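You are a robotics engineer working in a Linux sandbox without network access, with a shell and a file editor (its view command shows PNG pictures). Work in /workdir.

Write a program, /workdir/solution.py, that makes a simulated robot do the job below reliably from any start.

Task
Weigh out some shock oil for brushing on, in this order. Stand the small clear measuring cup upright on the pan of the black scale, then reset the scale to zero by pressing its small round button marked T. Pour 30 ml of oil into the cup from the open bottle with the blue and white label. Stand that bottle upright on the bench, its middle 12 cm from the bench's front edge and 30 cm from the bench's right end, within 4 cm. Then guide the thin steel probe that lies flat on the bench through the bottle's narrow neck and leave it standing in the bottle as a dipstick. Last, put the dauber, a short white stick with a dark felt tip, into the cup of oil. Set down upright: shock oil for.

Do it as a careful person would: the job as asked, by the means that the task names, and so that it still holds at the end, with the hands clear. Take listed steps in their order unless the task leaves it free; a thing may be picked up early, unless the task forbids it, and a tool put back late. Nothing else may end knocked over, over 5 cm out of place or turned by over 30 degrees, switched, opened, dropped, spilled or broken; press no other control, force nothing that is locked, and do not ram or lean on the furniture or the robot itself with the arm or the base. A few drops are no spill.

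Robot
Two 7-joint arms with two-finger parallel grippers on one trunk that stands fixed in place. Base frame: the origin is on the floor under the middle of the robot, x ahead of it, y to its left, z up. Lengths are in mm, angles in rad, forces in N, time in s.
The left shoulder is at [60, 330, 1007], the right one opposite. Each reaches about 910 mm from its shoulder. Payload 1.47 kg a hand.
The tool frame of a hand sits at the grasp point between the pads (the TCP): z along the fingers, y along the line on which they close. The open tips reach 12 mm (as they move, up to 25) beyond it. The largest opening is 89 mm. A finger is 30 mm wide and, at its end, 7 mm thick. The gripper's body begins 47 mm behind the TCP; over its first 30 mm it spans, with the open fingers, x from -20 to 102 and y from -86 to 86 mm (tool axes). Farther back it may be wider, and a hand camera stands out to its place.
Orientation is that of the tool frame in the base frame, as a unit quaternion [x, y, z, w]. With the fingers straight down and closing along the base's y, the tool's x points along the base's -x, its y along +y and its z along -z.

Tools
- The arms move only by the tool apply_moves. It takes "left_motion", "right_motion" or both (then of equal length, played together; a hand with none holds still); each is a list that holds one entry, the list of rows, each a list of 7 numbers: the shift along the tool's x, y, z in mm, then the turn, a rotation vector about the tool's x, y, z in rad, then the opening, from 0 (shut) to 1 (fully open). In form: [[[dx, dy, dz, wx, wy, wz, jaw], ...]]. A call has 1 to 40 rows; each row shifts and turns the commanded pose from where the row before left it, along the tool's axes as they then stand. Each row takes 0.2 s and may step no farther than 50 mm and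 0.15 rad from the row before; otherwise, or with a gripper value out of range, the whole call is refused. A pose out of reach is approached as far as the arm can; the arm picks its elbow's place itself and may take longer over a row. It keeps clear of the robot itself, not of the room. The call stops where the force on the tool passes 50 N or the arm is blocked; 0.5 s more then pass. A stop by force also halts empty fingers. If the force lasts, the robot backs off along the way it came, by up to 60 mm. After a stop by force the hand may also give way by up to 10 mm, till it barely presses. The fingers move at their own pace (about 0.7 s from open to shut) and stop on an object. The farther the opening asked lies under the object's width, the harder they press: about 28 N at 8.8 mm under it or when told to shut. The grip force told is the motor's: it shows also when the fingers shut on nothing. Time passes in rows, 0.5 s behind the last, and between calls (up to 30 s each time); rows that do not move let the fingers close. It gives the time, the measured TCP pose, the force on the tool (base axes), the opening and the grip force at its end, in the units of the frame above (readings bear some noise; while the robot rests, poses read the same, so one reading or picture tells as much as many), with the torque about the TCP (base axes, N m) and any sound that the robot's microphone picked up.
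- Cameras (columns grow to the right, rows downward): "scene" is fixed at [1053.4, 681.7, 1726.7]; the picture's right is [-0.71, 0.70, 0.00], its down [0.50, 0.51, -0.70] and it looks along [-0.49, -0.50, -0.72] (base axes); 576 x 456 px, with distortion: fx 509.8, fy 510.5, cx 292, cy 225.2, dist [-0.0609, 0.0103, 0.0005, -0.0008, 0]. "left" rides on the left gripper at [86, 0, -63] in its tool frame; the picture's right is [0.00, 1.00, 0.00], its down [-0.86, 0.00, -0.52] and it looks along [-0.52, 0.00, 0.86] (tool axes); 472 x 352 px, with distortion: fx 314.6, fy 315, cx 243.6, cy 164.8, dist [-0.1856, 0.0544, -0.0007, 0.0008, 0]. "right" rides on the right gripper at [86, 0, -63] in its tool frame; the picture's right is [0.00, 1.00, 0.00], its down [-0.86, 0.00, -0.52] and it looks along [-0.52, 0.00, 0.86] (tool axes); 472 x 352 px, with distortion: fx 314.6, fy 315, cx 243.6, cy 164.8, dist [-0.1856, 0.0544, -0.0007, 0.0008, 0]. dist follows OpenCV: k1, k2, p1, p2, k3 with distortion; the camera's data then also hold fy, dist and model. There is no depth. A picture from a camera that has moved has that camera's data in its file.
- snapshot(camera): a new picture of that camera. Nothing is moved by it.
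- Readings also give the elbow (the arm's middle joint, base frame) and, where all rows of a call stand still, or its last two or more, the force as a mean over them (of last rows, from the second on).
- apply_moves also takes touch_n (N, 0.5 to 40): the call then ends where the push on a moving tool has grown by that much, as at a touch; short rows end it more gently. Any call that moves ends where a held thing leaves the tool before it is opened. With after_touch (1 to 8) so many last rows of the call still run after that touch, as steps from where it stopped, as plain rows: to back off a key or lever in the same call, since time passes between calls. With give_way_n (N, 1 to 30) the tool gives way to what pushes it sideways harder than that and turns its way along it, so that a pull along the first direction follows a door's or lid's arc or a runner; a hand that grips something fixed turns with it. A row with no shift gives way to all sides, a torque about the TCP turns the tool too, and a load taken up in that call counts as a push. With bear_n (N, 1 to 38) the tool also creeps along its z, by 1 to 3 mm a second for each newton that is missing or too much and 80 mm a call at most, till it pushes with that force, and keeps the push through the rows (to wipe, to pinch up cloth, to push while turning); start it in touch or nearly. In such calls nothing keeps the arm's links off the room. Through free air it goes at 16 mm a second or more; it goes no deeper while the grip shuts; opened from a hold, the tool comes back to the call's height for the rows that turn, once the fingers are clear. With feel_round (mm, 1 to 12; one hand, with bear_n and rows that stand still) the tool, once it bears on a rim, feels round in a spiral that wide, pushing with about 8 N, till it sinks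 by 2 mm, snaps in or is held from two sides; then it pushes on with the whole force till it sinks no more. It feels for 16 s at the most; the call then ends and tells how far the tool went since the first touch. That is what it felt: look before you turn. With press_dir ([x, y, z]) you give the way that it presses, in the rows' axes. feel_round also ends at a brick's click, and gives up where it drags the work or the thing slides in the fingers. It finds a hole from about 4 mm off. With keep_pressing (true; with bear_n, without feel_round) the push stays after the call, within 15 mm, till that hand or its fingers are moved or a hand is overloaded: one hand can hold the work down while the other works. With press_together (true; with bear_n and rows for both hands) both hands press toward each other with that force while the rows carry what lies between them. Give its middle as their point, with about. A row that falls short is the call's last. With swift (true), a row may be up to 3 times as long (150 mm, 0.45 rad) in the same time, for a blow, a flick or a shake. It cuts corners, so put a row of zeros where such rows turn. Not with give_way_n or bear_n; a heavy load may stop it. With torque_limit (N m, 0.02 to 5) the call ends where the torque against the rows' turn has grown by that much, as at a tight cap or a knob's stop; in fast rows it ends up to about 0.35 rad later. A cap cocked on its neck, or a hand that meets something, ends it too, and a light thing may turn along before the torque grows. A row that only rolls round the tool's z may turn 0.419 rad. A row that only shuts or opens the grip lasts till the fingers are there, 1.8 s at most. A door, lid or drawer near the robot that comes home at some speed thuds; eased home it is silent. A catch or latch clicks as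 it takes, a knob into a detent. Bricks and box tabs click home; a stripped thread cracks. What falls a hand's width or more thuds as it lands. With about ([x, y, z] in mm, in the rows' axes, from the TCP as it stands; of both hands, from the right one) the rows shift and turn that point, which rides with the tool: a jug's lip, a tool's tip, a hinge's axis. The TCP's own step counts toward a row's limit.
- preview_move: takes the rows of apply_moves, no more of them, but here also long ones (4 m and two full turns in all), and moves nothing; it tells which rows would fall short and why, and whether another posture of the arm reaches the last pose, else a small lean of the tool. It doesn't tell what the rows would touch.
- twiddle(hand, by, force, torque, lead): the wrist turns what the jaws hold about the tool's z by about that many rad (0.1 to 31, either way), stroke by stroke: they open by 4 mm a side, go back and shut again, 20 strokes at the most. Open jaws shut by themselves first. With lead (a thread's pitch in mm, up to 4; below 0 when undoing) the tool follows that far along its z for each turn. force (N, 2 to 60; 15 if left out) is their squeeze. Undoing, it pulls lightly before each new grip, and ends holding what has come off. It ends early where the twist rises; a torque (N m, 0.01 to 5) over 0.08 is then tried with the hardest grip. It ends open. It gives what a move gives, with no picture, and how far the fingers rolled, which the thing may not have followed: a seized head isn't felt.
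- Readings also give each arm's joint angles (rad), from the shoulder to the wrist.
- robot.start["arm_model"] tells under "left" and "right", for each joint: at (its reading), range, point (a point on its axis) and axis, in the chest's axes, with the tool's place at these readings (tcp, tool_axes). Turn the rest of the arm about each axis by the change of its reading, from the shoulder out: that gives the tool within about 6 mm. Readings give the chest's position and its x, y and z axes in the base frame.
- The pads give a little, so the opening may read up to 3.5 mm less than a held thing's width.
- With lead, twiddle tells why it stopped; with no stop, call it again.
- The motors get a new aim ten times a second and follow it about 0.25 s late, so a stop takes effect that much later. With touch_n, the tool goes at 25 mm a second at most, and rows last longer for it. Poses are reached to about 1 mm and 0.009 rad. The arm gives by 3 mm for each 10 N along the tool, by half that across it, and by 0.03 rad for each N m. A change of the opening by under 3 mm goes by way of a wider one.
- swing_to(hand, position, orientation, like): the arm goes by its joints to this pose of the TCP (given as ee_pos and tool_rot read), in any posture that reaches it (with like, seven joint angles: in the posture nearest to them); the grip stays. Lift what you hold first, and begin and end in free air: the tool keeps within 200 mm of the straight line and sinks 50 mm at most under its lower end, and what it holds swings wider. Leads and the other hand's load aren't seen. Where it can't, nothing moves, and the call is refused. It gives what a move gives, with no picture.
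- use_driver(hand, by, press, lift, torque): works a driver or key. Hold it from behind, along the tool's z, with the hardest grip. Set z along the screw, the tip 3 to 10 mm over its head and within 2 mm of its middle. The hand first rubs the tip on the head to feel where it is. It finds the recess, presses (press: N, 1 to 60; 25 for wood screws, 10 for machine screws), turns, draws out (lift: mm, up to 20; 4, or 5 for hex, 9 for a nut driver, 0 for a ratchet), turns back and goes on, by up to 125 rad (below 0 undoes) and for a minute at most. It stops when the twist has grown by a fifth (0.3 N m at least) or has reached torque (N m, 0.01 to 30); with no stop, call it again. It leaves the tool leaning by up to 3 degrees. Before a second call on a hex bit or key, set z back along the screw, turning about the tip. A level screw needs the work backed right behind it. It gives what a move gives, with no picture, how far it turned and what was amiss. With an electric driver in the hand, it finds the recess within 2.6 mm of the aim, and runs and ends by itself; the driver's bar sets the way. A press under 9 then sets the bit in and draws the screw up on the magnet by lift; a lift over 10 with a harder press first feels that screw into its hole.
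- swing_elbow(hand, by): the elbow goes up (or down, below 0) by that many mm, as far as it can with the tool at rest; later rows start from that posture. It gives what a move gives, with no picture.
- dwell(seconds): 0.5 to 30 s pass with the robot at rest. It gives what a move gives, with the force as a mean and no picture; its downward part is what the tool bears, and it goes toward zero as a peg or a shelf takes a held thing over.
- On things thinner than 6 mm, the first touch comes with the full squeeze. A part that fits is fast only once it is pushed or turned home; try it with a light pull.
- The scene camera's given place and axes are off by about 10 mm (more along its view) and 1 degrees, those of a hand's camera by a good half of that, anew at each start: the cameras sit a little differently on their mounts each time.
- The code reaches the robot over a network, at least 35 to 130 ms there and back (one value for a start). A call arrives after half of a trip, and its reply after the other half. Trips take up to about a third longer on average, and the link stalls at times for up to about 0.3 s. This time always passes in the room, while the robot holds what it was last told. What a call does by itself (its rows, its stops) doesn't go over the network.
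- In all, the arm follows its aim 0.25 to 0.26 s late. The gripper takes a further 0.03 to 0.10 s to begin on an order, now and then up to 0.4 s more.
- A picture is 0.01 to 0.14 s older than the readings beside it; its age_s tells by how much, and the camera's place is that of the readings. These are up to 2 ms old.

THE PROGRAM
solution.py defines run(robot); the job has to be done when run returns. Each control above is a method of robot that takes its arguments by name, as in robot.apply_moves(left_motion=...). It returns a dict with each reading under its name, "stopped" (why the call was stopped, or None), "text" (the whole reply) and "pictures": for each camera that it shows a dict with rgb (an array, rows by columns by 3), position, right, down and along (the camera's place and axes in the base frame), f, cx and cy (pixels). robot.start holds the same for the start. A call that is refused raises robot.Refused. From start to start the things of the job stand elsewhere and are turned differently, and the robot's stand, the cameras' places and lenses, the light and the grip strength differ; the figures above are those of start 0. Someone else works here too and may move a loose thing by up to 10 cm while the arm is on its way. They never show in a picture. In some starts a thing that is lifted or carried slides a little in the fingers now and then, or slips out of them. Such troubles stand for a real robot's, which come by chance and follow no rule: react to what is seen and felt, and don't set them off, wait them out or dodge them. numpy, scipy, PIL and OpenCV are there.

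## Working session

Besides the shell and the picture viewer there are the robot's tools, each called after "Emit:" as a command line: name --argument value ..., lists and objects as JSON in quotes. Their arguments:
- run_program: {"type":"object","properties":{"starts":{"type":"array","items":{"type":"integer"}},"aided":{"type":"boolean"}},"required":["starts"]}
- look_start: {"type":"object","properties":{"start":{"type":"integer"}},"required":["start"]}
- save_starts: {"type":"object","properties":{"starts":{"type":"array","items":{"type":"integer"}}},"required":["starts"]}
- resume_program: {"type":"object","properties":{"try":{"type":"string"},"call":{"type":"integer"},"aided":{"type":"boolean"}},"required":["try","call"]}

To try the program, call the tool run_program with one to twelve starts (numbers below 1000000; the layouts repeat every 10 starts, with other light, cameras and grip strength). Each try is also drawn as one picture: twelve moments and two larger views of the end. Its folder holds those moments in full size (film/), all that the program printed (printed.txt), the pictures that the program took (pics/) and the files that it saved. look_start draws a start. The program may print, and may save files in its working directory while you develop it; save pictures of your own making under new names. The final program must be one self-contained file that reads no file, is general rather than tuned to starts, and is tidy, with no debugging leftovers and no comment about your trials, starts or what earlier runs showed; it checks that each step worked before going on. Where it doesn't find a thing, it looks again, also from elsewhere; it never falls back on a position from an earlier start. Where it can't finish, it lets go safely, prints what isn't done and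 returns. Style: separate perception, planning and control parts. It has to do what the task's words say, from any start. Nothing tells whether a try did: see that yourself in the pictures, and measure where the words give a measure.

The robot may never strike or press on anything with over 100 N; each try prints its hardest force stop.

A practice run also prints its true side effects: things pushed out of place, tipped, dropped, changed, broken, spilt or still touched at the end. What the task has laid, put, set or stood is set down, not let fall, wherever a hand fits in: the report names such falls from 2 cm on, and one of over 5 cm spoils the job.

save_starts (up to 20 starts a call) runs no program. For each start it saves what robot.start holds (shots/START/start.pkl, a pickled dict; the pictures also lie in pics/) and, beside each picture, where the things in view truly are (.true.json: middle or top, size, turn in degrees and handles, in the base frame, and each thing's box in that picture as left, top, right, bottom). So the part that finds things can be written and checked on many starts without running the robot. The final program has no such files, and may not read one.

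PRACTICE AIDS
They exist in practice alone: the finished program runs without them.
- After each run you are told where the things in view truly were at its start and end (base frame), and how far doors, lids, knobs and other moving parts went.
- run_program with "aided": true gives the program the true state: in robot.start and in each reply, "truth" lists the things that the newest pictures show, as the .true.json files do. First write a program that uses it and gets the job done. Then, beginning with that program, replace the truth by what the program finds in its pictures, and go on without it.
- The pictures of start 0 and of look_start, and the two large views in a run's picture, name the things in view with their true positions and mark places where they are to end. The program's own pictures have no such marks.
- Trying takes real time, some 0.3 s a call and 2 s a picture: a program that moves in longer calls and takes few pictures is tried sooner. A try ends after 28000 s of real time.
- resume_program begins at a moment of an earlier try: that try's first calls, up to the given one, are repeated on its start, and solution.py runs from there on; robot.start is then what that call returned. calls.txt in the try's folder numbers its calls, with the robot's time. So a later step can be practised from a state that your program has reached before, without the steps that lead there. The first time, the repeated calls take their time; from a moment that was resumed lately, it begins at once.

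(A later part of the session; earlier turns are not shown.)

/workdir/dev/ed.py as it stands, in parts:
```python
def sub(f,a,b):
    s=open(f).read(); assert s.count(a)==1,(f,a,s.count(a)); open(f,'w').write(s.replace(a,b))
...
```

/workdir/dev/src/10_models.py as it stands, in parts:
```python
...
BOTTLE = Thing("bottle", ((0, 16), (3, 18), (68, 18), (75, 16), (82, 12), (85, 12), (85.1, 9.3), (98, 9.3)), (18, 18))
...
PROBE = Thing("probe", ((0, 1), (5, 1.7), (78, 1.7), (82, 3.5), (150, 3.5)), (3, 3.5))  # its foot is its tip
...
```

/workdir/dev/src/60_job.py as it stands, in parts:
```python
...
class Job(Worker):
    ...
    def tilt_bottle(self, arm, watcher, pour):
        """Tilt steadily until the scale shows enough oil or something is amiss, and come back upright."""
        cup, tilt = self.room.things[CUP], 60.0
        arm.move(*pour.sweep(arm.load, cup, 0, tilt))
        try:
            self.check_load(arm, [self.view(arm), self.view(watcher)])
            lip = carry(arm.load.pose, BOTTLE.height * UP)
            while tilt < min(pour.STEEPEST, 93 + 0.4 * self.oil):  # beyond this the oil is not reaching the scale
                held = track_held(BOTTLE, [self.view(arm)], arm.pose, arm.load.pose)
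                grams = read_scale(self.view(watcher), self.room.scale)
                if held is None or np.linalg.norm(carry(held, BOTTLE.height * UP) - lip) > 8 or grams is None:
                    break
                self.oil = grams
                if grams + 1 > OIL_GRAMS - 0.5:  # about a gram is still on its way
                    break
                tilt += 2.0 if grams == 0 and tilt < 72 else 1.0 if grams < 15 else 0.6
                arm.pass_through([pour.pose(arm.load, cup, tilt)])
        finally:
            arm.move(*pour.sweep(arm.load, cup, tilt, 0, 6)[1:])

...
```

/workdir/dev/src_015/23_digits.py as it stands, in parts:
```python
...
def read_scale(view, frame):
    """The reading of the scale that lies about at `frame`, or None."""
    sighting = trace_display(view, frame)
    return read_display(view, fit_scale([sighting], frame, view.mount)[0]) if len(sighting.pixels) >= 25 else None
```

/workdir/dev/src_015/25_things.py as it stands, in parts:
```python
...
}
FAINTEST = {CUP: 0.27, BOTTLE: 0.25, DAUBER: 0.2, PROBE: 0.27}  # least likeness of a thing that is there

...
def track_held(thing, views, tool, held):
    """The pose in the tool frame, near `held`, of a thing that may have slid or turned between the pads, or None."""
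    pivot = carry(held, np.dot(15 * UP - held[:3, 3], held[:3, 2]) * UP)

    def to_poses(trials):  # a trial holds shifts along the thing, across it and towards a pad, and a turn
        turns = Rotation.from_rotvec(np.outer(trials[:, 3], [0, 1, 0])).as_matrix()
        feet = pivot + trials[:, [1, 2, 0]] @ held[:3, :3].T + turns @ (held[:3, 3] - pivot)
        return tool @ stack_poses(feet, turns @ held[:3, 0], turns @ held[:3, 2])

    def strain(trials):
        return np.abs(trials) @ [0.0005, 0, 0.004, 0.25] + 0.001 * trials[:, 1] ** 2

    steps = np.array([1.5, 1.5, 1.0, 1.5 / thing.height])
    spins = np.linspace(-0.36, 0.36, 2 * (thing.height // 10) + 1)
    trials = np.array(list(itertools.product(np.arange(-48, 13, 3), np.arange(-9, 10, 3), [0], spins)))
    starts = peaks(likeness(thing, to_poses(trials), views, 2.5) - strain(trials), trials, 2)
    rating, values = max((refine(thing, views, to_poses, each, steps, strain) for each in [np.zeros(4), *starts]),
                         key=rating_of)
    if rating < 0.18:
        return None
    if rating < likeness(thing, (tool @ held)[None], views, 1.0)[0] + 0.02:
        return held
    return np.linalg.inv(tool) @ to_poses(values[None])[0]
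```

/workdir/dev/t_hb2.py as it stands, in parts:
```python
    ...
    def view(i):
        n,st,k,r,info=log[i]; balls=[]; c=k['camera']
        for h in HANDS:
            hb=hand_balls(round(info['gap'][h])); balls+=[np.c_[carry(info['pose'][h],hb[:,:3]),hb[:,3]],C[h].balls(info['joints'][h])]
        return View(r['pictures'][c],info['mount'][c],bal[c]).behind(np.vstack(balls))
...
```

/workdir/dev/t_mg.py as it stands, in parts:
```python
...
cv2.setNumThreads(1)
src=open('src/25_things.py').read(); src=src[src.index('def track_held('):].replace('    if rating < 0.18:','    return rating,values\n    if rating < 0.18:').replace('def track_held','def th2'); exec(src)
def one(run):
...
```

```bash
cd /workdir/dev; cat src/40_control.py src/50_skills.py; cat mk.sh ed.py dbg.py
```

```text
# ======================================================================================
# Control: one arm
# ======================================================================================

class Arm:
    """One arm: its readings, its commanded pose and its moves."""

    def __init__(self, robot, side, readings):
        self.robot, self.side, self.readings = robot, side, readings
        chest = make_pose(readings["chest position"], np.array(readings["chest axes"]).T)
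        self.chain = Chain(readings["arm_model"][side], chest)
        self.camera = np.linalg.inv(self.pose) @ View(readings["pictures"][side]).pose  # in the tool frame
        self.mount = np.zeros(6)
        self.balance = white_balance(readings["pictures"][side])
        self.aim = self.pose
        self.opening = FULL_GAP
        self.load = None

    @property
    def pose(self):
        rotation = Rotation.from_quat(self.readings[self.side + "_tool_rot"]).as_matrix()
        return make_pose(self.readings[self.side + "_ee_pos"], rotation)

    @property
    def joints(self):
        return np.array(self.readings[self.side + "_joint angles"])

    @property
    def gap(self):
        return self.readings[self.side + "_finger_gap"]

    def balls(self):
        hand = hand_balls(round(self.gap))
        return np.vstack([np.c_[carry(self.pose, hand[:, :3]), hand[:, 3]], self.chain.balls(self.joints)])

    def is_at(self, pose, distance=6.0, angle=0.04):
        return (np.linalg.norm(self.pose[:3, 3] - pose[:3, 3]) < distance
                and np.linalg.norm(turn_between(self.pose, pose)) < angle)

    def play(self, poses, **options):
        """One row for each pose. Returns why the arm stopped early, or None."""
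        for first in range(0, len(poses), 40):
            some = poses[first:first + 40]
            rows = [[*(start[:3, :3].T @ (goal - start)[:3, 3]).tolist(), *turn_between(start, goal).tolist(),
                     self.opening / FULL_GAP] for start, goal in zip([self.aim] + some, some)]
            reply = self.robot.apply_moves(**{self.side + "_motion": [rows]}, **options)
            self.aim = some[-1]
            self.readings.update(reply)
            if reply["stopped"] or not self.is_at(self.aim):
                self.aim = self.pose
                return reply["stopped"] or "it fell short"
        return None

    def move(self, *goals, step=45.0, angle=0.14, **options):
        """Straight moves through `goals`, with a gentle start and end."""
        poses, start = [], self.aim
        for goal in goals:
            poses += steps_between(start, goal, step, angle)
            start = goal
        first, before_last = poses[0], ([self.aim] + poses)[-2]
        poses[-1:] = [part_way(before_last, poses[-1], 0.7), poses[-1], poses[-1]]
        if len(poses) > 3:
            poses.insert(0, part_way(self.aim, first, 0.3))
        self.pass_through(poses, **options)

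    def pass_through(self, poses, **options):
        stop = self.play(poses, **options)
        if stop:
            raise Trouble(f"the {self.side} arm stopped: {stop}")

    def rise(self, height):
        """Go up by `height`, or as far as the arm can."""
        if height > 1:
            self.play(steps_between(self.aim, shifted(self.aim, height * UP), 12, 1))

    def take(self, leg):
        """Follow a planned way or swing; False if a swing does not come off."""
        if isinstance(leg, Swing):
            return self.swing(leg.pose, leg.joints)
        self.move(*leg.corners, **({"step": 32, "angle": 0.1} if self.load else {}))
        return True

    def trim(self, goal, tolerance=0.8):
        """Take out what the arm's friction left of the way to `goal`."""
        for _ in range(2):
            error = goal[:3, 3] - self.pose[:3, 3]
            if not tolerance < np.linalg.norm(error) < 6:
                break
            self.play([shifted(self.aim, 0.7 * error)])

    def touch(self, direction, distance, force=2.5, step=1.0):
        """Creep along `direction`; True if something was met within `distance`."""
        goal = shifted(self.aim, distance * direction)
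        return self.play(steps_between(self.aim, goal, step, 1), touch_n=force) is not None

    def swing(self, pose, joints):
        """Move by the joints; False if the robot declines, or takes another posture."""
        try:
            reply = self.robot.swing_to(hand=self.side, position=pose[:3, 3].tolist(), like=joints.tolist(),
                                        orientation=Rotation.from_matrix(pose[:3, :3]).as_quat().tolist())
        except self.robot.Refused:
            return False
        self.readings.update(reply)
        self.aim = pose if self.is_at(pose) else self.pose
        if reply["stopped"]:
            raise Trouble(f"the {self.side} arm stopped: {reply['stopped']}")
        return self.is_at(pose) and np.abs(self.joints - joints).max() < 0.6

    def set_opening(self, opening):
        self.opening = float(opening)
        self.play([self.aim])

    def check_grip(self):
        if abs(self.gap - self.load.grip.width) > 2 + 0.06 * self.load.grip.width:
            raise Trouble(f"the {self.load.thing.name} is not held well")

    def wait(self, seconds):
        self.readings.update(self.robot.dwell(seconds=seconds))



# ======================================================================================
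# Control: skills that join perception, planning and the arms
# ======================================================================================

CALIBRATION_LOOKS = (
    Look(0, 32, 290), Look(25, 35, 250, 50, (0.25, -0.2)), Look(-25, 35, 250, -50, (-0.25, -0.2)),
    Look(0, 8, 270, 0, (0.3, -0.35)), Look(0, 58, 245, 0, (0.0, 0.25)), Look(-35, 25, 260, 20, (-0.4, -0.25)),
    Look(35, 25, 260, -20, (0.4, -0.1)), Look(15, 15, 260, 35), Look(-15, 15, 260, -35))
SURVEY_LOOKS = (Look(0, 25, 340), Look(35, 25, 320), Look(-35, 35, 340))
SURVEY_PLACES = ((100, 440, 0), (100, 230, 0), (60, -330, 0))  # in the scale's frame; the last is by the corner
DISPLAY_LOOKS = (Look(15, 20, 210, 0, (0.0, 0.08)), Look(-5, 28, 230, 0, (0.0, 0.08)), Look(35, 28, 230, 0, (0.0, 0)))
DISPLAY_CORNERS = np.array([[x, y, 0] for x in (-14, 14) for y in (-32, 0, 32)])


class Worker:
    """The robot at the bench."""

    def __init__(self, robot):
        self.robot = robot
        self.readings = dict(robot.start)
        self.arms = [Arm(robot, side, self.readings) for side in HANDS]
        self.room = Room()
        self.tare = 0  # grams that the scale leaves out
        self.oil = 0   # grams in the cup, as last read

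    # ---- getting about

    def other(self, arm):
        return self.arms[1 - self.arms.index(arm)]

    def nearest(self, point):
        return min(self.arms, key=lambda arm: np.linalg.norm(point - arm.chain.shoulder))

    def mover(self, arm):
        other = self.other(arm)
        resting = Mover(other.chain, self.room, None, other.gap, other.load, 0).balls(other.pose, other.joints)
        gap = arm.gap if arm.load else max(arm.gap, arm.opening)
        return Mover(arm.chain, self.room, Cloud(resting), gap, arm.load, self.room.clutter)

    def travel(self, arm, ways, purpose):
        """Go to the beginning of the first of `ways` that can be reached, and return that way."""
        for way in itertools.islice(ways, 12):
            for may_swing in (True, False):
                legs = plan_travel(self.mover(arm), arm.joints, arm.aim, way, may_swing)
                if legs is None:
                    break
                if all(arm.take(leg) for leg in legs):
                    return way
        raise Trouble(f"the {arm.side} arm has no clear way to {purpose}")

    def park(self):
        """Bring the empty hands to their rests, high above the bench's front edge."""
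        for arm in sorted(self.arms, key=lambda arm: -arm.pose[2, 3]):
            outside = np.sign(arm.chain.shoulder[1]) * 50
            rests = [make_pose([*arm.chain.shoulder[:2] + [ahead, outside], self.room.top + 260], tool_axes(0, 1.0))
                     for ahead in (360, 420)]
            if not arm.load and not any(arm.is_at(rest, 20) for rest in rests):
                mover = self.mover(arm)
                self.travel(arm, (way for rest in rests for way in mover.easy_ways([rest], least=20)), "its rest")

    # ---- looking

    def view(self, arm):
        picture = self.robot.snapshot(camera=arm.side)["pictures"][arm.side]
        return View(picture, arm.mount, arm.balance).behind(np.vstack([each.balls() for each in self.arms]))

    def look(self, arm, target, wish, spread=np.zeros((1, 3)), **changes):
        arm.opening = FULL_GAP
        self.travel(arm, plan_looks(self.mover(arm).but(**changes), arm.camera, target, wish, spread), "a look")
        return self.view(arm)

    def first_views(self):
        """The pictures at hand, then others for which the hands only turn where they are."""
        yield from (View(self.readings["pictures"][name]) for name in ("right", "left", "scene"))
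        for inwards, arm in itertools.product((0.0, 0.5), self.arms):
            arm.move(make_pose(arm.aim[:3, 3], tool_axes(-inwards * np.sign(arm.chain.shoulder[1]), 0.7)))
            yield self.view(arm)

    def find_scale(self):
        """Find the scale; its display, seen from several sides, also tells how each hand's camera really sits."""
        lowest_hand = min(arm.pose[2, 3] for arm in self.arms)
        sightings = (find_display(view, (lowest_hand - 500, lowest_hand - 80)) for view in self.first_views())
        sighting = next(filter(None, sightings), None)
        if sighting is None:
            raise Trouble("the scale was not found")
        self.room.scale = sighting.frame
        frames = []
        for arm in reversed(self.arms):
            self.park()
            frames.append(self.calibrate(arm))
        self.room.scale = part_way(*frames, 0.5)

    def calibrate(self, arm):
        sightings = []
        for wish in CALIBRATION_LOOKS:
            height = self.room.scale[2, 3]
            sighting = find_display(self.look(arm, self.room.scale[:3, 3], wish), (height - 120, height + 80))
            sightings += [sighting] if sighting else []
            if len(sightings) >= 3:
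                self.room.scale, mount, misfit = fit_scale(sightings, self.room.scale)
                if len(sightings) >= 6 and misfit < 0.6:
                    arm.mount = mount
                    return self.room.scale
        raise Trouble(f"the {arm.side} camera could not be checked against the scale")

    def survey(self):
        """Look over the bench, from other sides too if need be, and note where the things are."""
        room, views, found = self.room, [], {}
        room.clutter = BOTTLE.height
        for wish, leniency in zip(SURVEY_LOOKS, (1.0, 0.9, 0.8)):
            views += [self.look(self.nearest(target), target, wish) for target in carry(room.scale, SURVEY_PLACES)]
            if room.bench is None:
                room.bench = find_bench(views[-1], room)
            views.append(self.look_at_scale(self.arms[1]))
            burden = self.tare + read_scale(views[-1], room.scale)
            self.park()
            if burden > 3:
                views.append(self.look_at_scale(self.arms[0]))
                self.park()
            grams = {CUP: burden, DAUBER: burden - CUP_GRAMS - self.oil}
            for thing in (thing for thing in THINGS if thing not in found):
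                pose = find_thing(thing, views, room, found, grams.get(thing, 0), leniency)
                if pose is not None:
                    found[thing] = room.things[thing] = pose
            if len(found) == len(THINGS) and room.bench is not None:
                room.clutter = CLUTTER_HEIGHT
                return
        missing = next((thing.name for thing in THINGS if thing not in found), "corner of the bench")
        raise Trouble(f"the {missing} was not found")

    def look_at_scale(self, arm, **changes):
        """A view in which the display can be read. The scale's place is corrected if it has been moved."""
        for wish in DISPLAY_LOOKS:
            view = self.look(arm, self.room.scale[:3, 3], wish, DISPLAY_CORNERS, **changes)
            if read_scale(view, self.room.scale) is not None:
                return view
            sighting = find_display(view, self.room.scale[2, 3] + np.array([-30, 30]))
            if sighting:
                level = shifted(sighting.frame, (self.room.scale - sighting.frame)[2, 3] * UP)
                self.room.scale = fit_scale([sighting], level, view.mount)[0]
        raise Trouble("the scale's display cannot be read")

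    def confirm(self, thing, views):
        """Make sure that a thing is where it is thought to be, and measure its pose anew."""
        before, pose = self.room.things[thing], track_thing(thing, views, self.room, self.room.things[thing])
        if pose is None or np.linalg.norm(pose[:3, 3] - before[:3, 3]) > 12:
            raise Trouble(f"the {thing.name} is not where it was")
        self.room.things[thing] = pose

    def confirm_seated(self, thing, views):
        """Make sure that the probe stands in the bottle, or the dauber in the cup."""
        holder = SEATS[thing][0]
        self.room.things.pop(thing)
        self.confirm(holder, views)
        pose = find_seated(thing, views, self.room.things)
        if pose is None:
            raise Trouble(f"the {thing.name} does not show in the {holder.name}")
        self.room.things[thing] = pose

    # ---- handling

    def pick(self, thing, plan_onward):
        """Take a thing and lift it, in a grasp that suits what `plan_onward` wants next. Returns the arm."""
        pose = self.room.things[thing]
        arm, grip = self.nearest(pose[:3, 3]), grip_for(thing, pose)
        if not is_upright(pose) and not any(plan_grasps(self.mover(arm), thing, grip, plan_onward)):
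            self.take_up(arm, thing, TURNING_GRIPS[thing], plan_lay_downs)
            arm.load.origin = self.bring(arm, plan_lay_downs).corners[1] @ arm.load.pose
            self.put_back(arm)
        self.take_up(arm, thing, grip, plan_onward)
        return arm

    def take_up(self, arm, thing, grip, plan_onward):
        arm.opening = grip.gap
        way = self.travel(arm, plan_grasps(self.mover(arm), thing, grip, plan_onward), f"the {thing.name}")
        self.reach_for(arm, thing, grip, *way.corners)
        if grip.short:
            if not arm.touch(-UP, grip.short + 7):
                raise Trouble(f"the fingers did not meet the bench beside the {thing.name}")
            above_bench = shifted(arm.pose, 1.0 * UP)
            arm.move(above_bench)
            arm.trim(above_bench, 0.5)
        arm.set_opening(grip.opening)
        held = centred(np.linalg.inv(arm.pose) @ self.room.things.pop(thing))
        arm.load = Load(thing, grip, held, arm.pose @ held)
        arm.check_grip()
        arm.move(shifted(arm.aim, LIFT * UP), step=15)
        self.check_load(arm, [self.view(arm)] if thing in (CUP, BOTTLE) else [])

    def reach_for(self, arm, thing, grip, start, grasp):
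        """Go down to `grasp` in stages, and follow what the hand's camera shows at each."""
        planned = carry(self.room.things[thing], grip.height * UP)
        for share in (0.55, 1, 1):
            self.confirm(thing, [self.view(arm)])
            shift = carry(self.room.things[thing], grip.height * UP) - planned
            goal = shifted(part_way(start, grasp, share), shift)
            if share < 1:
                arm.move(goal, step=25)
            elif not arm.is_at(goal, 1.5):
                arm.move(goal, step=10, touch_n=6)

    def check_load(self, arm, views):
        """Make sure that the load is still well held, and measure in the views how it sits."""
        arm.check_grip()
        load = arm.load
        pose = track_held(load.thing, views, arm.pose, load.pose) if views else load.pose
        if pose is None:
            raise Trouble(f"the {load.thing.name} does not show in the fingers")
        load.pose = pose
        if load.slide() > 14:
            raise Trouble(f"the {load.thing.name} has slid in the fingers")

    def bring(self, arm, plan):
        """Carry the load to the beginning of the best way that `plan` gives, and return that way."""
        way = self.travel(arm, plan(self.mover(arm)), f"the place for the {arm.load.thing.name}")
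        arm.check_grip()
        return way

    def stand(self, arm, foot, hover=7.0):
        """Lower the load, by feel for the last stretch, until it stands on `foot`."""
        above = upright(arm.load, foot + hover * UP, tool_yaw(arm.aim))
        arm.move(above, step=10, touch_n=3)
        arm.trim(above)
        if not arm.touch(-UP, hover + 10):
            raise Trouble(f"the {arm.load.thing.name} met nothing to stand on")
        arm.check_grip()

    def let_go(self, arm):
        load, arm.load = arm.load, None
        self.room.things[load.thing] = arm.pose @ load.pose
        arm.set_opening(load.grip.release)
        arm.move(withdrawn(arm.aim, self.room), step=15)

    def free_hands(self):
        """After a mishap: put back what is held, and lift the hands clear of all things."""
        for arm in self.arms:
            if arm.load and arm.gap > arm.opening + 1.5:
                self.put_back(arm)
            elif arm.load:
                arm.load = None
                arm.set_opening(0.9 * FULL_GAP)
            arm.rise(self.room.top + BOTTLE.height + 50 - arm.pose[2, 3])

    def put_back(self, arm):
        load = arm.load
        goal = load.tool_pose(load.origin)
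        if np.linalg.norm((goal - arm.pose)[:2, 3]) > 15 or np.linalg.norm(turn_between(arm.pose, goal)) > 0.4:
            mover = self.mover(arm).but(clutter=-CLUTTER_HEIGHT)
            arm.rise(next((rise for rise in range(0, 130, 10)
                           if mover.clearance(shifted(arm.pose, rise * UP), None) > 12), 0))
            self.bring(arm, lambda mover: mover.easy_ways([shifted(goal, LIFT * UP)], least=4))
        arm.move(shifted(goal, max(0, arm.pose[2, 3] - goal[2, 3]) * UP), step=5, angle=0.05)
        arm.touch(-UP, arm.pose[2, 3] - goal[2, 3] + 15, step=1.5)
        self.let_go(arm)
#!/bin/bash
# mk.sh [drop steps...]
cd /workdir/dev; D=$(for a in "$@"; do printf '"%s",' $a; done)
cat src/*.py dbg.py | sed "s/^DROPS=\[\]/DROPS=[$D]/" > ../solution.py; python -m py_compile ../solution.py
def sub(f,a,b):
    s=open(f).read(); assert s.count(a)==1,(f,a,s.count(a)); open(f,'w').write(s.replace(a,b))
def between(f,a,b,new):
    s=open(f).read(); i=s.index(a); j=s.index(b,i) if b else len(s); open(f,'w').write(s[:i]+new+s[j:])


import pickle, time, sys, traceback
np.set_printoptions(precision=1,suppress=True,linewidth=200)
rad=np.radians
NAMES={CUP:'measuring cup',BOTTLE:'shock oil bottle',DAUBER:'felt dauber',PROBE:'steel probe'}
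DROPS=[]
class Spy:
    """logs every call"""
    def __init__(s,robot):
        s._r=robot; s.start=robot.start; s.Refused=robot.Refused; s.log=[('start',None,{},robot.start,{})]; s.truth={}; s.t=0; s.job=None; s.held=set(); s.notes=[]; s.dropped=set(); s.rng=np.random.default_rng(int(abs(robot.start["pictures"]["scene"]["position"][0])*10))
        s._take(robot.start,'')
    def _take(s,r,st):
        held={NAMES[a.load.thing] for a in s.job.arms if a.load} if s.job else set()
        for t in r.get('truth',[]):
            n=t['name']; o=s.truth.get(n)
            if o and n in NAMES.values() and n not in held|s.held:
                d=np.subtract(t['centre'],o['centre'])
                if np.linalg.norm(d)>8: print('  [%d] JUMP'%len(s.log),n,d,st[:30],'hand',round(min(np.linalg.norm(a.pose[:3,3]-o['centre']) for a in s.job.arms)))
            s.truth[n]=t; s.held.discard(n)
        s.held|=held
        s.t=r.get('t',s.t)
    def __getattr__(s,name):
        f=getattr(s._r,name)
        def g(**k):
            if name=='apply_moves' and DROPS and s.job is not None and (r:=s.emulate(f,k)) is not None: pass
            else:
              try: r=f(**k)
              except s.Refused as e: print('  [%d] refused'%len(s.log),name,str(e)[:60]); s.notes.append((len(s.log),name,k,str(e))); raise
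            fr=sys._getframe(1); st=[]
            while fr is not None and fr.f_code.co_name not in ('run','work'): st.append(fr.f_code.co_name); fr=fr.f_back
            st='/'.join(x for x in st[::-1] if x[0]!='<' and x not in ('play','pass_through','take'))
            s._take(r,st)
            j=s.job; info={}
            if name=='snapshot' and j is not None and j.room.scale is not None:
                info=dict(mount={a.side:a.mount for a in j.arms},scale=j.room.scale,bench=j.room.bench,things={t.name:p for t,p in j.room.things.items()},
                  load={a.side:(a.load.thing.name,a.load.pose,a.load.origin) for a in j.arms if a.load},pose={a.side:a.pose for a in j.arms},gap={a.side:a.gap for a in j.arms},joints={a.side:a.joints for a in j.arms})
            q=dict(r)
            if 'pictures' in q: q['pictures']={c:{**p,'rgb':cv2.imencode('.jpg',p['rgb'],[cv2.IMWRITE_JPEG_QUALITY,98,cv2.IMWRITE_JPEG_SAMPLING_FACTOR,cv2.IMWRITE_JPEG_SAMPLING_FACTOR_444])[1]} for c,p in q['pictures'].items()}
            s.log.append((name,st,{a:b for a,b in k.items() if 'motion' not in a},q,info))
            if r.get('heard') and 'reset_scale' not in st: print('  [%d]'%(len(s.log)-1),'heard',r['heard'])
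            return r
        return g
    def emulate(s,f,k):
        """practice only: open the fingers during a carry, to exercise the recovery"""
        fr=sys._getframe(1); st=[]
        while fr is not None: st.append(fr.f_code.co_name); fr=fr.f_back
        arm=next((a for a in s.job.arms if a.load and a.side+'_motion' in k),None)
        step=next((x for x in DROPS if x in st),None)
        if arm is None or step is None or 'bring' not in st or 'put_back' in st or step in s.dropped: return None
        rows=k[arm.side+'_motion'][0]
        if len(rows)<5: return None
        s.dropped.add(step); n=int(s.rng.integers(1,len(rows)-3)); wide=min(1,(arm.gap+14)/89)
        rows=rows[:n]+[r[:6]+[wide] for r in rows[n:n+2]]
        f(**{arm.side+'_motion':[rows]}); r=dict(f(**{arm.side+'_motion':[[[0]*6+[arm.opening/89]]]}))
        print('  [%d] DROP'%len(s.log),step,n,np.round(r[arm.side+'_ee_pos'])); r['stopped']='emulated '+step
        return r
    def save(s):
        pickle.dump(s.log,open('log.pkl','wb')); pickle.dump(s.notes,open('notes.pkl','wb'))
SPY=None
def _err(what,thing,pose,tol):
    t=SPY.truth.get(NAMES[thing]) if 'truth' in SPY.start else None
    if t and pose is not None:
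        e=carry(pose,thing.height/2*UP)-t['centre']; a=np.degrees(np.arccos(np.clip(pose[2,2],-1,1)))-t['tilt']
        if np.linalg.norm(e)>tol or (abs(a)>5 and thing is not PROBE): print('  [%d] err'%(len(SPY.log)-1),what,thing.name,e,round(a))
def _wrap(cls,name,after):
    f=getattr(cls,name)
    def g(self,*a,**k):
        r=f(self,*a,**k); after(self,r,*a); return r
    g.__name__='<'+name; g.__code__=g.__code__.replace(co_name='<w>'); setattr(cls,name,g)
_wrap(Worker,'confirm',lambda w,r,thing,views:_err('confirm',thing,w.room.things[thing],4.5))
_ft=find_thing
def find_thing(thing,*a):
    r=_ft(thing,*a)
    _err('search',thing,r,6) if r is not None else print('  [%d] miss'%len(SPY.log),thing.name)
    return r
_wrap(Worker,'check_load',lambda w,r,arm,views:(_err('load',arm.load.thing,arm.pose@arm.load.pose,5.5), arm.load.slide()>4.5 and print('  [%d] slide'%len(SPY.log),arm.load.thing.name,round(arm.load.slide()))))
_ti=Trouble.__init__
def _ti2(self,*a): _ti(self,*a); print('  [%d] %s:'%(len(SPY.log)-1,SPY.log[-1][1]),end=' ')
Trouble.__init__=_ti2
_sl=Job.steps_left
Job.steps_left=lambda self:[s for s in _sl(self) if 'SHORT' not in DROPS or s.__name__ in ('stand_cup_on_pan','reset_scale','put_dauber_in_cup')]
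_run=run; _init=Worker.__init__
def _init2(self,robot):
    _init(self,robot); robot.job=self
Worker.__init__=_init2
def run(robot):
    global SPY
    SPY=spy=Spy(robot)
    try: _run(spy)
    except Exception: print(traceback.format_exc()[-700:])
    finally: spy.save(); print('t',round(spy.t),'calls',len(spy.log))
```

```bash
cd /workdir/dev; cp -r src src_029b; python - <<'E'
from ed import *
sub('src/60_job.py','''                held = track_held(BOTTLE, [self.view(arm)], arm.pose, arm.load.pose)
                grams = read_scale(self.view(watcher), self.room.scale)
''','''                views = [self.view(arm), self.view(watcher)]
                held = track_held(BOTTLE, views, arm.pose, arm.load.pose)
                grams = read_scale(views[1], self.room.scale)
''')
sub('src/25_things.py','DAUBER: 0.2, PROBE: 0.27}','DAUBER: 0.19, PROBE: 0.27}')
sub('src/25_things.py','if rating < 0.18:','if rating < 0.16:')
# normalise the blank lines between the parts
import glob
fs=sorted(glob.glob('src/*.py'))
for i,f in enumerate(fs):
    s=open(f).read().strip('\n')+'\n'
    open(f,'w').write(('\n\n' if i else '')+s)
E
cat src/*.py > /tmp/final.py; python -m py_compile /tmp/final.py; awk 'length>120' /tmp/final.py | wc -l; wc -l /tmp/final.py; ./mk.sh; ls /workdir
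```

```text
0
1958 /tmp/final.py
__pycache__
dev
pics
runs
shots
solution.py
start0
tmp
```

Emit:
run_program --starts '[62,63,64,65,66,67,68,69,70,71]' --aided true

```text
start 62: the program ran to its end; ended at 553 s after 315 calls; force stops 0; side effects: none; picture: runs/030_start62/film.png
truly, at the start (base frame, mm): measuring cup middle [662.0, 175.0, 885.0], turned 145.0 degrees; kitchen scale pan top [688.0, 0.0, 878.0], turned -90.0 degrees; kitchen scale tare button middle [584.0, -55.0, 879.0], slid to -0.0 (shut 0.0, open 2.0); shock oil bottle middle [783.0, 186.0, 909.0], turned 147.0 degrees; bench front top [655.0, 100.0, 860.0], turned -90.0 degrees; steel probe middle [626.0, -320.0, 863.0], turned -90.0 degrees; shock oil top [783.0, 186.0, 864.0], turned 147.0 degrees; felt dauber middle [724.0, 343.0, 895.0], turned -67.0 degrees
truly, at the end (base frame, mm): measuring cup middle [687.0, -1.0, 903.0], turned 131.0 degrees; kitchen scale pan top [688.0, 0.0, 878.0], turned -90.0 degrees; kitchen scale tare button middle [584.0, -55.0, 879.0], slid to -0.0 (shut 0.0, open 2.0); shock oil bottle middle [645.0, -200.0, 909.0], turned 126.0 degrees; bench front top [655.0, 100.0, 860.0], turned -90.0 degrees; steel probe middle [646.0, -196.0, 938.0], turned -166.0 degrees; shock oil top [645.0, -200.0, 864.0], turned 126.0 degrees; felt dauber middle [686.0, -2.0, 917.0], turned -101.0 degrees
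truly, parts that move: kitchen scale tare button slides from 0 (shut) to 2 (open) mm: -0 at the start, -0 to 1.4 on the way, -0 at the end; steering wheel of the transmitter turns from 0 (shut) to 35 (open) degrees: -0 at the start, -0 to -0 on the way, -0 at the end; transmitter switch slides from 0 (shut) to 8 (open) mm: 0 at the start, 0 to 0 on the way, 0 at the end; battery hatch turns from 0 (shut) to 150 (open) degrees: -0 at the start, -0 to -0 on the way, -0 at the end; throttle trigger slides from 0 (shut) to 12 (open) mm: -0 at the start, -0 to -0 on the way, -0 at the end
  [104] pour_oil/pick/take_up/move: Mishap: the left arm stopped: it fell short.
  [261] JUMP steel probe [-1. -9.  1.] stand_probe_in_bottle/pick/tak hand 53
Done, with 29 g of oil in the cup.
t 553 calls 316

start 63: the program ran to its end; ended at 488 s after 290 calls; force stops 0; side effects: none; picture: runs/030_start63/film.png
truly, at the start (base frame, mm): measuring cup middle [730.0, 225.0, 885.0], turned -107.0 degrees; kitchen scale pan top [638.0, 0.0, 878.0], turned -90.0 degrees; kitchen scale tare button middle [534.0, -55.0, 879.0], slid to -0.0 (shut 0.0, open 2.0); shock oil bottle middle [632.0, 245.0, 909.0], turned 54.0 degrees; bench front top [605.0, 100.0, 860.0], turned -90.0 degrees; steel probe middle [575.0, -320.0, 863.0], turned -90.0 degrees; shock oil top [632.0, 245.0, 864.0], turned 54.0 degrees; felt dauber middle [536.0, 281.0, 895.0], turned -118.0 degrees; kitchen scale middle [620.0, 0.0, 869.0], turned -90.0 degrees
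truly, at the end (base frame, mm): measuring cup middle [638.0, -2.0, 903.0], turned -99.0 degrees; kitchen scale pan top [638.0, 0.0, 878.0], turned -90.0 degrees; kitchen scale tare button middle [534.0, -55.0, 879.0], slid to -0.0 (shut 0.0, open 2.0); shock oil bottle middle [596.0, -197.0, 909.0], turned 108.0 degrees; bench front top [605.0, 100.0, 860.0], turned -90.0 degrees; steel probe middle [597.0, -194.0, 938.0], turned -167.0 degrees; shock oil top [596.0, -197.0, 864.0], turned 108.0 degrees; felt dauber middle [639.0, -3.0, 917.0], turned -142.0 degrees; pinion gear middle [747.0, 389.0, 865.0], turned -40.0 degrees; pinion gear middle [763.0, 428.0, 865.0], turned -90.0 degrees; oil bottle cap middle [770.0, 330.0, 867.0], turned -90.0 degrees; steering wheel of the transmitter middle [811.0, -218.0, 1016.0], turned to -0.0 degrees (shut 0.0, open 35.0); sponge middle [770.0, -253.0, 876.0]; pinion gear middle [786.0, 378.0, 865.0], turned 10.0 degrees
truly, parts that move: kitchen scale tare button slides from 0 (shut) to 2 (open) mm: -0 at the start, -0 to 1.4 on the way, -0 at the end; steering wheel of the transmitter turns from 0 (shut) to 35 (open) degrees: -0 at the start, -0 to -0 on the way, -0 at the end; transmitter switch slides from 0 (shut) to 8 (open) mm: 0 at the start, 0 to 0 on the way, 0 at the end; battery hatch turns from 0 (shut) to 150 (open) degrees: -0 at the start, -0 to -0 on the way, -0 at the end; throttle trigger slides from 0 (shut) to 12 (open) mm: -0 at the start, -0 to -0 on the way, -0 at the end
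Done, with 29 g of oil in the cup.
t 488 calls 291

start 64: the program ran to its end; ended at 458 s after 281 calls; force stops 0; side effects: none; picture: runs/030_start64/film.png
truly, at the start (base frame, mm): measuring cup middle [603.0, 223.0, 885.0], turned 36.0 degrees; kitchen scale pan top [688.0, 50.0, 878.0], turned -90.0 degrees; kitchen scale tare button middle [584.0, -5.0, 879.0], slid to -0.0 (shut 0.0, open 2.0); shock oil bottle middle [677.0, 269.0, 909.0], turned 146.0 degrees; bench front top [655.0, 150.0, 860.0], turned -90.0 degrees; steel probe middle [625.0, -270.0, 863.0], turned -90.0 degrees; shock oil top [677.0, 269.0, 864.0], turned 146.0 degrees; felt dauber middle [568.0, 552.0, 895.0], turned -104.0 degrees; kitchen scale middle [670.0, 50.0, 869.0], turned -90.0 degrees; steering wheel of the transmitter middle [861.0, -168.0, 1016.0], turned to -0.0 degrees (shut 0.0, open 35.0)
truly, at the end (base frame, mm): measuring cup middle [687.0, 52.0, 903.0], turned 27.0 degrees; kitchen scale pan top [688.0, 50.0, 878.0], turned -90.0 degrees; kitchen scale tare button middle [584.0, -5.0, 879.0], slid to -0.0 (shut 0.0, open 2.0); shock oil bottle middle [643.0, -148.0, 909.0], turned 116.0 degrees; bench front top [655.0, 150.0, 860.0], turned -90.0 degrees; steel probe middle [641.0, -146.0, 938.0], turned -172.0 degrees; shock oil top [643.0, -148.0, 864.0], turned 116.0 degrees; felt dauber middle [685.0, 50.0, 917.0], turned -152.0 degrees
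truly, parts that move: kitchen scale tare button slides from 0 (shut) to 2 (open) mm: -0 at the start, -0 to 1.5 on the way, -0 at the end; steering wheel of the transmitter turns from 0 (shut) to 35 (open) degrees: -0 at the start, -0 to -0 on the way, -0 at the end; transmitter switch slides from 0 (shut) to 8 (open) mm: 0 at the start, 0 to 0 on the way, 0 at the end; battery hatch turns from 0 (shut) to 150 (open) degrees: -0 at the start, -0 to -0 on the way, -0 at the end; throttle trigger slides from 0 (shut) to 12 (open) mm: -0 at the start, -0 to -0 on the way, -0 at the end
Done, with 29 g of oil in the cup.
t 458 calls 282

start 65: the program ran to its end; ended at 447 s after 282 calls; force stops 0; side effects: none; picture: runs/030_start65/film.png
truly, at the start (base frame, mm): measuring cup middle [683.0, 247.0, 885.0], turned -110.0 degrees; kitchen scale pan top [688.0, 50.0, 878.0], turned -90.0 degrees; kitchen scale tare button middle [584.0, -5.0, 879.0], slid to -0.0 (shut 0.0, open 2.0); shock oil bottle middle [783.0, 237.0, 909.0], turned 174.0 degrees; bench front top [655.0, 150.0, 860.0], turned -90.0 degrees; steel probe middle [625.0, -270.0, 863.0], turned -90.0 degrees; shock oil top [783.0, 237.0, 864.0], turned 174.0 degrees; felt dauber middle [690.0, 442.0, 895.0], turned 14.0 degrees
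truly, at the end (base frame, mm): measuring cup middle [687.0, 49.0, 903.0], turned -127.0 degrees; kitchen scale pan top [688.0, 50.0, 878.0], turned -90.0 degrees; kitchen scale tare button middle [584.0, -5.0, 879.0], slid to -0.0 (shut 0.0, open 2.0); shock oil bottle middle [644.0, -150.0, 909.0], turned 142.0 degrees; bench front top [655.0, 150.0, 860.0], turned -90.0 degrees; steel probe middle [646.0, -148.0, 938.0], turned -164.0 degrees; shock oil top [644.0, -150.0, 864.0], turned 142.0 degrees; felt dauber middle [686.0, 48.0, 917.0], turned -20.0 degrees
truly, parts that move: kitchen scale tare button slides from 0 (shut) to 2 (open) mm: -0 at the start, -0 to 1.4 on the way, -0 at the end; steering wheel of the transmitter turns from 0 (shut) to 35 (open) degrees: -0 at the start, -0 to -0 on the way, -0 at the end; transmitter switch slides from 0 (shut) to 8 (open) mm: 0 at the start, 0 to 0 on the way, 0 at the end; battery hatch turns from 0 (shut) to 150 (open) degrees: -0 at the start, -0 to -0 on the way, -0 at the end; throttle trigger slides from 0 (shut) to 12 (open) mm: -0 at the start, -0 to -0 on the way, -0 at the end
Done, with 29 g of oil in the cup.
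t 447 calls 283

start 66: the program ran to its end; ended at 443 s after 273 calls; force stops 0; side effects: none; picture: runs/030_start66/film.png
truly, at the start (base frame, mm): measuring cup middle [690.0, 164.0, 885.0], turned 130.0 degrees; kitchen scale pan top [738.0, 0.0, 878.0], turned -90.0 degrees; kitchen scale tare button middle [634.0, -55.0, 879.0], slid to -0.0 (shut 0.0, open 2.0); shock oil bottle middle [810.0, 238.0, 909.0], turned -121.0 degrees; bench front top [705.0, 100.0, 860.0], turned -90.0 degrees; steel probe middle [675.0, -320.0, 863.0], turned -90.0 degrees; shock oil top [810.0, 238.0, 864.0], turned -121.0 degrees; felt dauber middle [693.0, 438.0, 895.0], turned -104.0 degrees
truly, at the end (base frame, mm): measuring cup middle [738.0, 0.0, 903.0], turned 119.0 degrees; kitchen scale pan top [738.0, 0.0, 878.0], turned -90.0 degrees; kitchen scale tare button middle [634.0, -55.0, 879.0], slid to -0.0 (shut 0.0, open 2.0); shock oil bottle middle [693.0, -196.0, 909.0], turned -154.0 degrees; bench front top [705.0, 100.0, 860.0], turned -90.0 degrees; steel probe middle [695.0, -199.0, 938.0], turned -160.0 degrees; shock oil top [693.0, -196.0, 864.0], turned -154.0 degrees; felt dauber middle [737.0, -1.0, 917.0], turned -139.0 degrees
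truly, parts that move: kitchen scale tare button slides from 0 (shut) to 2 (open) mm: -0 at the start, -0 to 1.4 on the way, -0 at the end; steering wheel of the transmitter turns from 0 (shut) to 35 (open) degrees: -0 at the start, -0 to -0 on the way, -0 at the end; transmitter switch slides from 0 (shut) to 8 (open) mm: 0 at the start, 0 to 0 on the way, 0 at the end; battery hatch turns from 0 (shut) to 150 (open) degrees: -0 at the start, -0 to -0 on the way, -0 at the end; throttle trigger slides from 0 (shut) to 12 (open) mm: -0 at the start, -0 to -0 on the way, -0 at the end
  [216] JUMP steel probe [  0. -10.   0.] stand_probe_in_bottle/pick/tak hand 51
Done, with 29 g of oil in the cup.
t 443 calls 274

start 67: the program ran to its end; ended at 517 s after 308 calls; force stops 0; side effects: none; picture: runs/030_start67/film.png
truly, at the start (base frame, mm): measuring cup middle [766.0, 222.0, 885.0], turned -15.0 degrees; kitchen scale pan top [688.0, 0.0, 878.0], turned -90.0 degrees; kitchen scale tare button middle [584.0, -55.0, 879.0], slid to -0.0 (shut 0.0, open 2.0); shock oil bottle middle [696.0, 201.0, 909.0], turned -87.0 degrees; bench front top [655.0, 100.0, 860.0], turned -90.0 degrees; steel probe middle [625.0, -320.0, 863.0], turned -90.0 degrees; shock oil top [696.0, 201.0, 864.0], turned -87.0 degrees; felt dauber middle [622.0, 128.0, 895.0], turned -117.0 degrees
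truly, at the end (base frame, mm): measuring cup middle [690.0, -2.0, 903.0], turned -36.0 degrees; kitchen scale pan top [688.0, 0.0, 878.0], turned -90.0 degrees; kitchen scale tare button middle [584.0, -55.0, 879.0], slid to -0.0 (shut 0.0, open 2.0); shock oil bottle middle [647.0, -200.0, 909.0], turned -87.0 degrees; bench front top [655.0, 100.0, 860.0], turned -90.0 degrees; steel probe middle [647.0, -203.0, 938.0], turned -167.0 degrees; shock oil top [647.0, -200.0, 864.0], turned -87.0 degrees; felt dauber middle [690.0, -1.0, 917.0], turned -126.0 degrees
truly, parts that move: kitchen scale tare button slides from 0 (shut) to 2 (open) mm: -0 at the start, -0 to 1.5 on the way, -0 at the end; transmitter switch slides from 0 (shut) to 8 (open) mm: 0 at the start, 0 to 0 on the way, 0 at the end; steering wheel of the transmitter turns from 0 (shut) to 35 (open) degrees: -0 at the start, -0 to -0 on the way, -0 at the end; battery hatch turns from 0 (shut) to 150 (open) degrees: -0 at the start, -0 to -0 on the way, -0 at the end; throttle trigger slides from 0 (shut) to 12 (open) mm: -0 at the start, -0 to -0 on the way, -0 at the end
  [67] JUMP measuring cup [14. 62.  0.] stand_cup_on_pan/pick/take_up/ hand 124
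  [68] stand_cup_on_pan/pick/take_up/reach_for/view: Mishap: the cup is not where it was.
  [99] err load cup [ 2.4  0.1 -3. ] 6
  [100] slide cup 7
  [257] JUMP steel probe [ 0. -9.  0.] stand_probe_in_bottle/pick/tak hand 50
  [266] slide probe 5
Done, with 29 g of oil in the cup.
t 517 calls 309

start 68: the program ran to its end; ended at 450 s after 283 calls; force stops 0; side effects: none; picture: runs/030_start68/film.png
truly, at the start (base frame, mm): measuring cup middle [703.0, 186.0, 885.0], turned -167.0 degrees; kitchen scale pan top [738.0, 50.0, 878.0], turned -90.0 degrees; kitchen scale tare button middle [634.0, -5.0, 879.0], slid to -0.0 (shut 0.0, open 2.0); shock oil bottle middle [821.0, 292.0, 909.0], turned -39.0 degrees; bench front top [705.0, 150.0, 860.0], turned -90.0 degrees; steel probe middle [675.0, -270.0, 863.0], turned -90.0 degrees; shock oil top [821.0, 292.0, 864.0], turned -39.0 degrees; felt dauber middle [614.0, 239.0, 895.0], turned -173.0 degrees
truly, at the end (base frame, mm): measuring cup middle [737.0, 51.0, 903.0], turned -131.0 degrees; kitchen scale pan top [738.0, 50.0, 878.0], turned -90.0 degrees; kitchen scale tare button middle [634.0, -5.0, 879.0], slid to -0.0 (shut 0.0, open 2.0); shock oil bottle middle [695.0, -149.0, 909.0], turned -57.0 degrees; bench front top [705.0, 150.0, 860.0], turned -90.0 degrees; steel probe middle [695.0, -146.0, 938.0], turned 117.0 degrees; shock oil top [695.0, -149.0, 864.0], turned -57.0 degrees; felt dauber middle [735.0, 51.0, 917.0], turned 174.0 degrees
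truly, parts that move: kitchen scale tare button slides from 0 (shut) to 2 (open) mm: -0 at the start, -0 to 1.4 on the way, -0 at the end; steering wheel of the transmitter turns from 0 (shut) to 35 (open) degrees: -0 at the start, -0 to -0 on the way, -0 at the end; transmitter switch slides from 0 (shut) to 8 (open) mm: 0 at the start, 0 to 0 on the way, 0 at the end; battery hatch turns from 0 (shut) to 150 (open) degrees: -0 at the start, -0 to -0 on the way, -0 at the end; throttle trigger slides from 0 (shut) to 12 (open) mm: -0 at the start, -0 to -0 on the way, -0 at the end
  [232] refused swing_to it found no way there; nothing moved
Done, with 29 g of oil in the cup.
t 450 calls 283

start 69: the program ran to its end; ended at 448 s after 282 calls; force stops 0; side effects: none; picture: runs/030_start69/film.png
truly, at the start (base frame, mm): measuring cup middle [747.0, 197.0, 885.0], turned -124.0 degrees; kitchen scale pan top [688.0, 50.0, 878.0], turned -90.0 degrees; kitchen scale tare button middle [584.0, -5.0, 879.0], slid to -0.0 (shut 0.0, open 2.0); shock oil bottle middle [676.0, 268.0, 909.0], turned 74.0 degrees; bench front top [655.0, 150.0, 860.0], turned -90.0 degrees; steel probe middle [626.0, -270.0, 863.0], turned -90.0 degrees; shock oil top [676.0, 268.0, 864.0], turned 74.0 degrees; felt dauber middle [561.0, 164.0, 895.0], turned 117.0 degrees
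truly, at the end (base frame, mm): measuring cup middle [685.0, 50.0, 903.0], turned -138.0 degrees; kitchen scale pan top [688.0, 50.0, 878.0], turned -90.0 degrees; kitchen scale tare button middle [584.0, -5.0, 879.0], slid to -0.0 (shut 0.0, open 2.0); shock oil bottle middle [643.0, -148.0, 909.0], turned 37.0 degrees; bench front top [655.0, 150.0, 860.0], turned -90.0 degrees; steel probe middle [640.0, -147.0, 938.0], turned -173.0 degrees; shock oil top [643.0, -148.0, 864.0], turned 37.0 degrees; felt dauber middle [681.0, 48.0, 917.0], turned 112.0 degrees
truly, parts that move: kitchen scale tare button slides from 0 (shut) to 2 (open) mm: -0 at the start, -0 to 1.4 on the way, -0 at the end; steering wheel of the transmitter turns from 0 (shut) to 35 (open) degrees: -0 at the start, -0 to -0 on the way, -0 at the end; transmitter switch slides from 0 (shut) to 8 (open) mm: 0 at the start, 0 to 0 on the way, 0 at the end; battery hatch turns from 0 (shut) to 150 (open) degrees: -0 at the start, -0 to -0 on the way, -0 at the end; throttle trigger slides from 0 (shut) to 12 (open) mm: -0 at the start, -0 to -0 on the way, -0 at the end
Done, with 29 g of oil in the cup.
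t 448 calls 283

start 70: the program ran to its end; ended at 448 s after 287 calls; force stops 0; side effects: none; picture: runs/030_start70/film.png
truly, at the start (base frame, mm): measuring cup middle [692.0, 233.0, 885.0], turned 98.0 degrees; kitchen scale pan top [638.0, 0.0, 878.0], turned -90.0 degrees; kitchen scale tare button middle [534.0, -55.0, 879.0], slid to -0.0 (shut 0.0, open 2.0); shock oil bottle middle [581.0, 236.0, 909.0], turned -122.0 degrees; bench front top [605.0, 100.0, 860.0], turned -90.0 degrees; steel probe middle [575.0, -320.0, 863.0], turned -90.0 degrees; shock oil top [581.0, 236.0, 864.0], turned -122.0 degrees; felt dauber middle [492.0, 402.0, 895.0], turned -155.0 degrees; kitchen scale middle [620.0, 0.0, 869.0], turned -90.0 degrees; body clip middle [559.0, 954.0, 964.0], turned -43.0 degrees; body clip middle [555.0, 950.0, 947.0], turned -43.0 degrees
truly, at the end (base frame, mm): measuring cup middle [636.0, 0.0, 903.0], turned 94.0 degrees; kitchen scale pan top [638.0, 0.0, 878.0], turned -90.0 degrees; kitchen scale tare button middle [534.0, -55.0, 879.0], slid to -0.0 (shut 0.0, open 2.0); shock oil bottle middle [595.0, -199.0, 909.0], turned -171.0 degrees; bench front top [605.0, 100.0, 860.0], turned -90.0 degrees; steel probe middle [595.0, -196.0, 938.0], turned -168.0 degrees; shock oil top [595.0, -199.0, 864.0], turned -171.0 degrees; felt dauber middle [634.0, -2.0, 917.0], turned 165.0 degrees; pinion gear middle [747.0, 389.0, 865.0], turned -40.0 degrees; pinion gear middle [763.0, 428.0, 865.0], turned -90.0 degrees; steering wheel of the transmitter middle [811.0, -218.0, 1016.0], turned to -0.0 degrees (shut 0.0, open 35.0); oil bottle cap middle [770.0, 330.0, 867.0], turned -90.0 degrees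; sponge middle [770.0, -253.0, 876.0]; pinion gear middle [786.0, 378.0, 865.0], turned 10.0 degrees
truly, parts that move: kitchen scale tare button slides from 0 (shut) to 2 (open) mm: -0 at the start, -0 to 1.5 on the way, -0 at the end; steering wheel of the transmitter turns from 0 (shut) to 35 (open) degrees: -0 at the start, -0 to -0 on the way, -0 at the end; transmitter switch slides from 0 (shut) to 8 (open) mm: 0 at the start, 0 to 0 on the way, 0 at the end; battery hatch turns from 0 (shut) to 150 (open) degrees: -0 at the start, -0 to -0 on the way, -0 at the end; throttle trigger slides from 0 (shut) to 12 (open) mm: -0 at the start, -0 to -0 on the way, -0 at the end
  [88] refused swing_to it found no way there; nothing moved
  [229] JUMP steel probe [ 0. -8.  1.] stand_probe_in_bottle/pick/tak hand 54
Done, with 29 g of oil in the cup.
t 448 calls 287

start 71: the program ran to its end; ended at 570 s after 319 calls; force stops 0; side effects: none; picture: runs/030_start71/film.png
truly, at the start (base frame, mm): measuring cup middle [724.0, 264.0, 885.0], turned 153.0 degrees; kitchen scale pan top [688.0, 50.0, 878.0], turned -90.0 degrees; kitchen scale tare button middle [584.0, -5.0, 879.0], slid to -0.0 (shut 0.0, open 2.0); shock oil bottle middle [646.0, 298.0, 909.0], turned 146.0 degrees; bench front top [655.0, 150.0, 860.0], turned -90.0 degrees; steel probe middle [625.0, -270.0, 863.0], turned -90.0 degrees; shock oil top [646.0, 298.0, 864.0], turned 146.0 degrees; felt dauber middle [603.0, 405.0, 895.0], turned 143.0 degrees; kitchen scale middle [670.0, 50.0, 869.0], turned -90.0 degrees
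truly, at the end (base frame, mm): measuring cup middle [687.0, 50.0, 903.0], turned 120.0 degrees; kitchen scale pan top [688.0, 50.0, 878.0], turned -90.0 degrees; kitchen scale tare button middle [584.0, -5.0, 879.0], slid to -0.0 (shut 0.0, open 2.0); shock oil bottle middle [645.0, -149.0, 909.0], turned 95.0 degrees; bench front top [655.0, 150.0, 860.0], turned -90.0 degrees; steel probe middle [645.0, -146.0, 938.0], turned -163.0 degrees; shock oil top [645.0, -149.0, 864.0], turned 95.0 degrees; felt dauber middle [686.0, 38.0, 919.0], turned -33.0 degrees
truly, parts that move: kitchen scale tare button slides from 0 (shut) to 2 (open) mm: -0 at the start, -0 to 1.4 on the way, -0 at the end; steering wheel of the transmitter turns from 0 (shut) to 35 (open) degrees: -0 at the start, -0 to -0 on the way, -0 at the end; battery hatch turns from 0 (shut) to 150 (open) degrees: -0 at the start, -0 to -0 on the way, -0 at the end; transmitter switch slides from 0 (shut) to 8 (open) mm: 0 at the start, 0 to 0 on the way, 0 at the end; throttle trigger slides from 0 (shut) to 12 (open) mm: -0 at the start, -0 to -0 on the way, -0 at the end
  [258] put_dauber_in_cup/bring/travel/move: Mishap: the left arm stopped: stopped in row 17 (left hand): the held thing left the tool; the commanded pose is now the measured one.
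  [295] refused swing_to it found no way there; nothing moved
Done, with 28 g of oil in the cup.
t 570 calls 319
```

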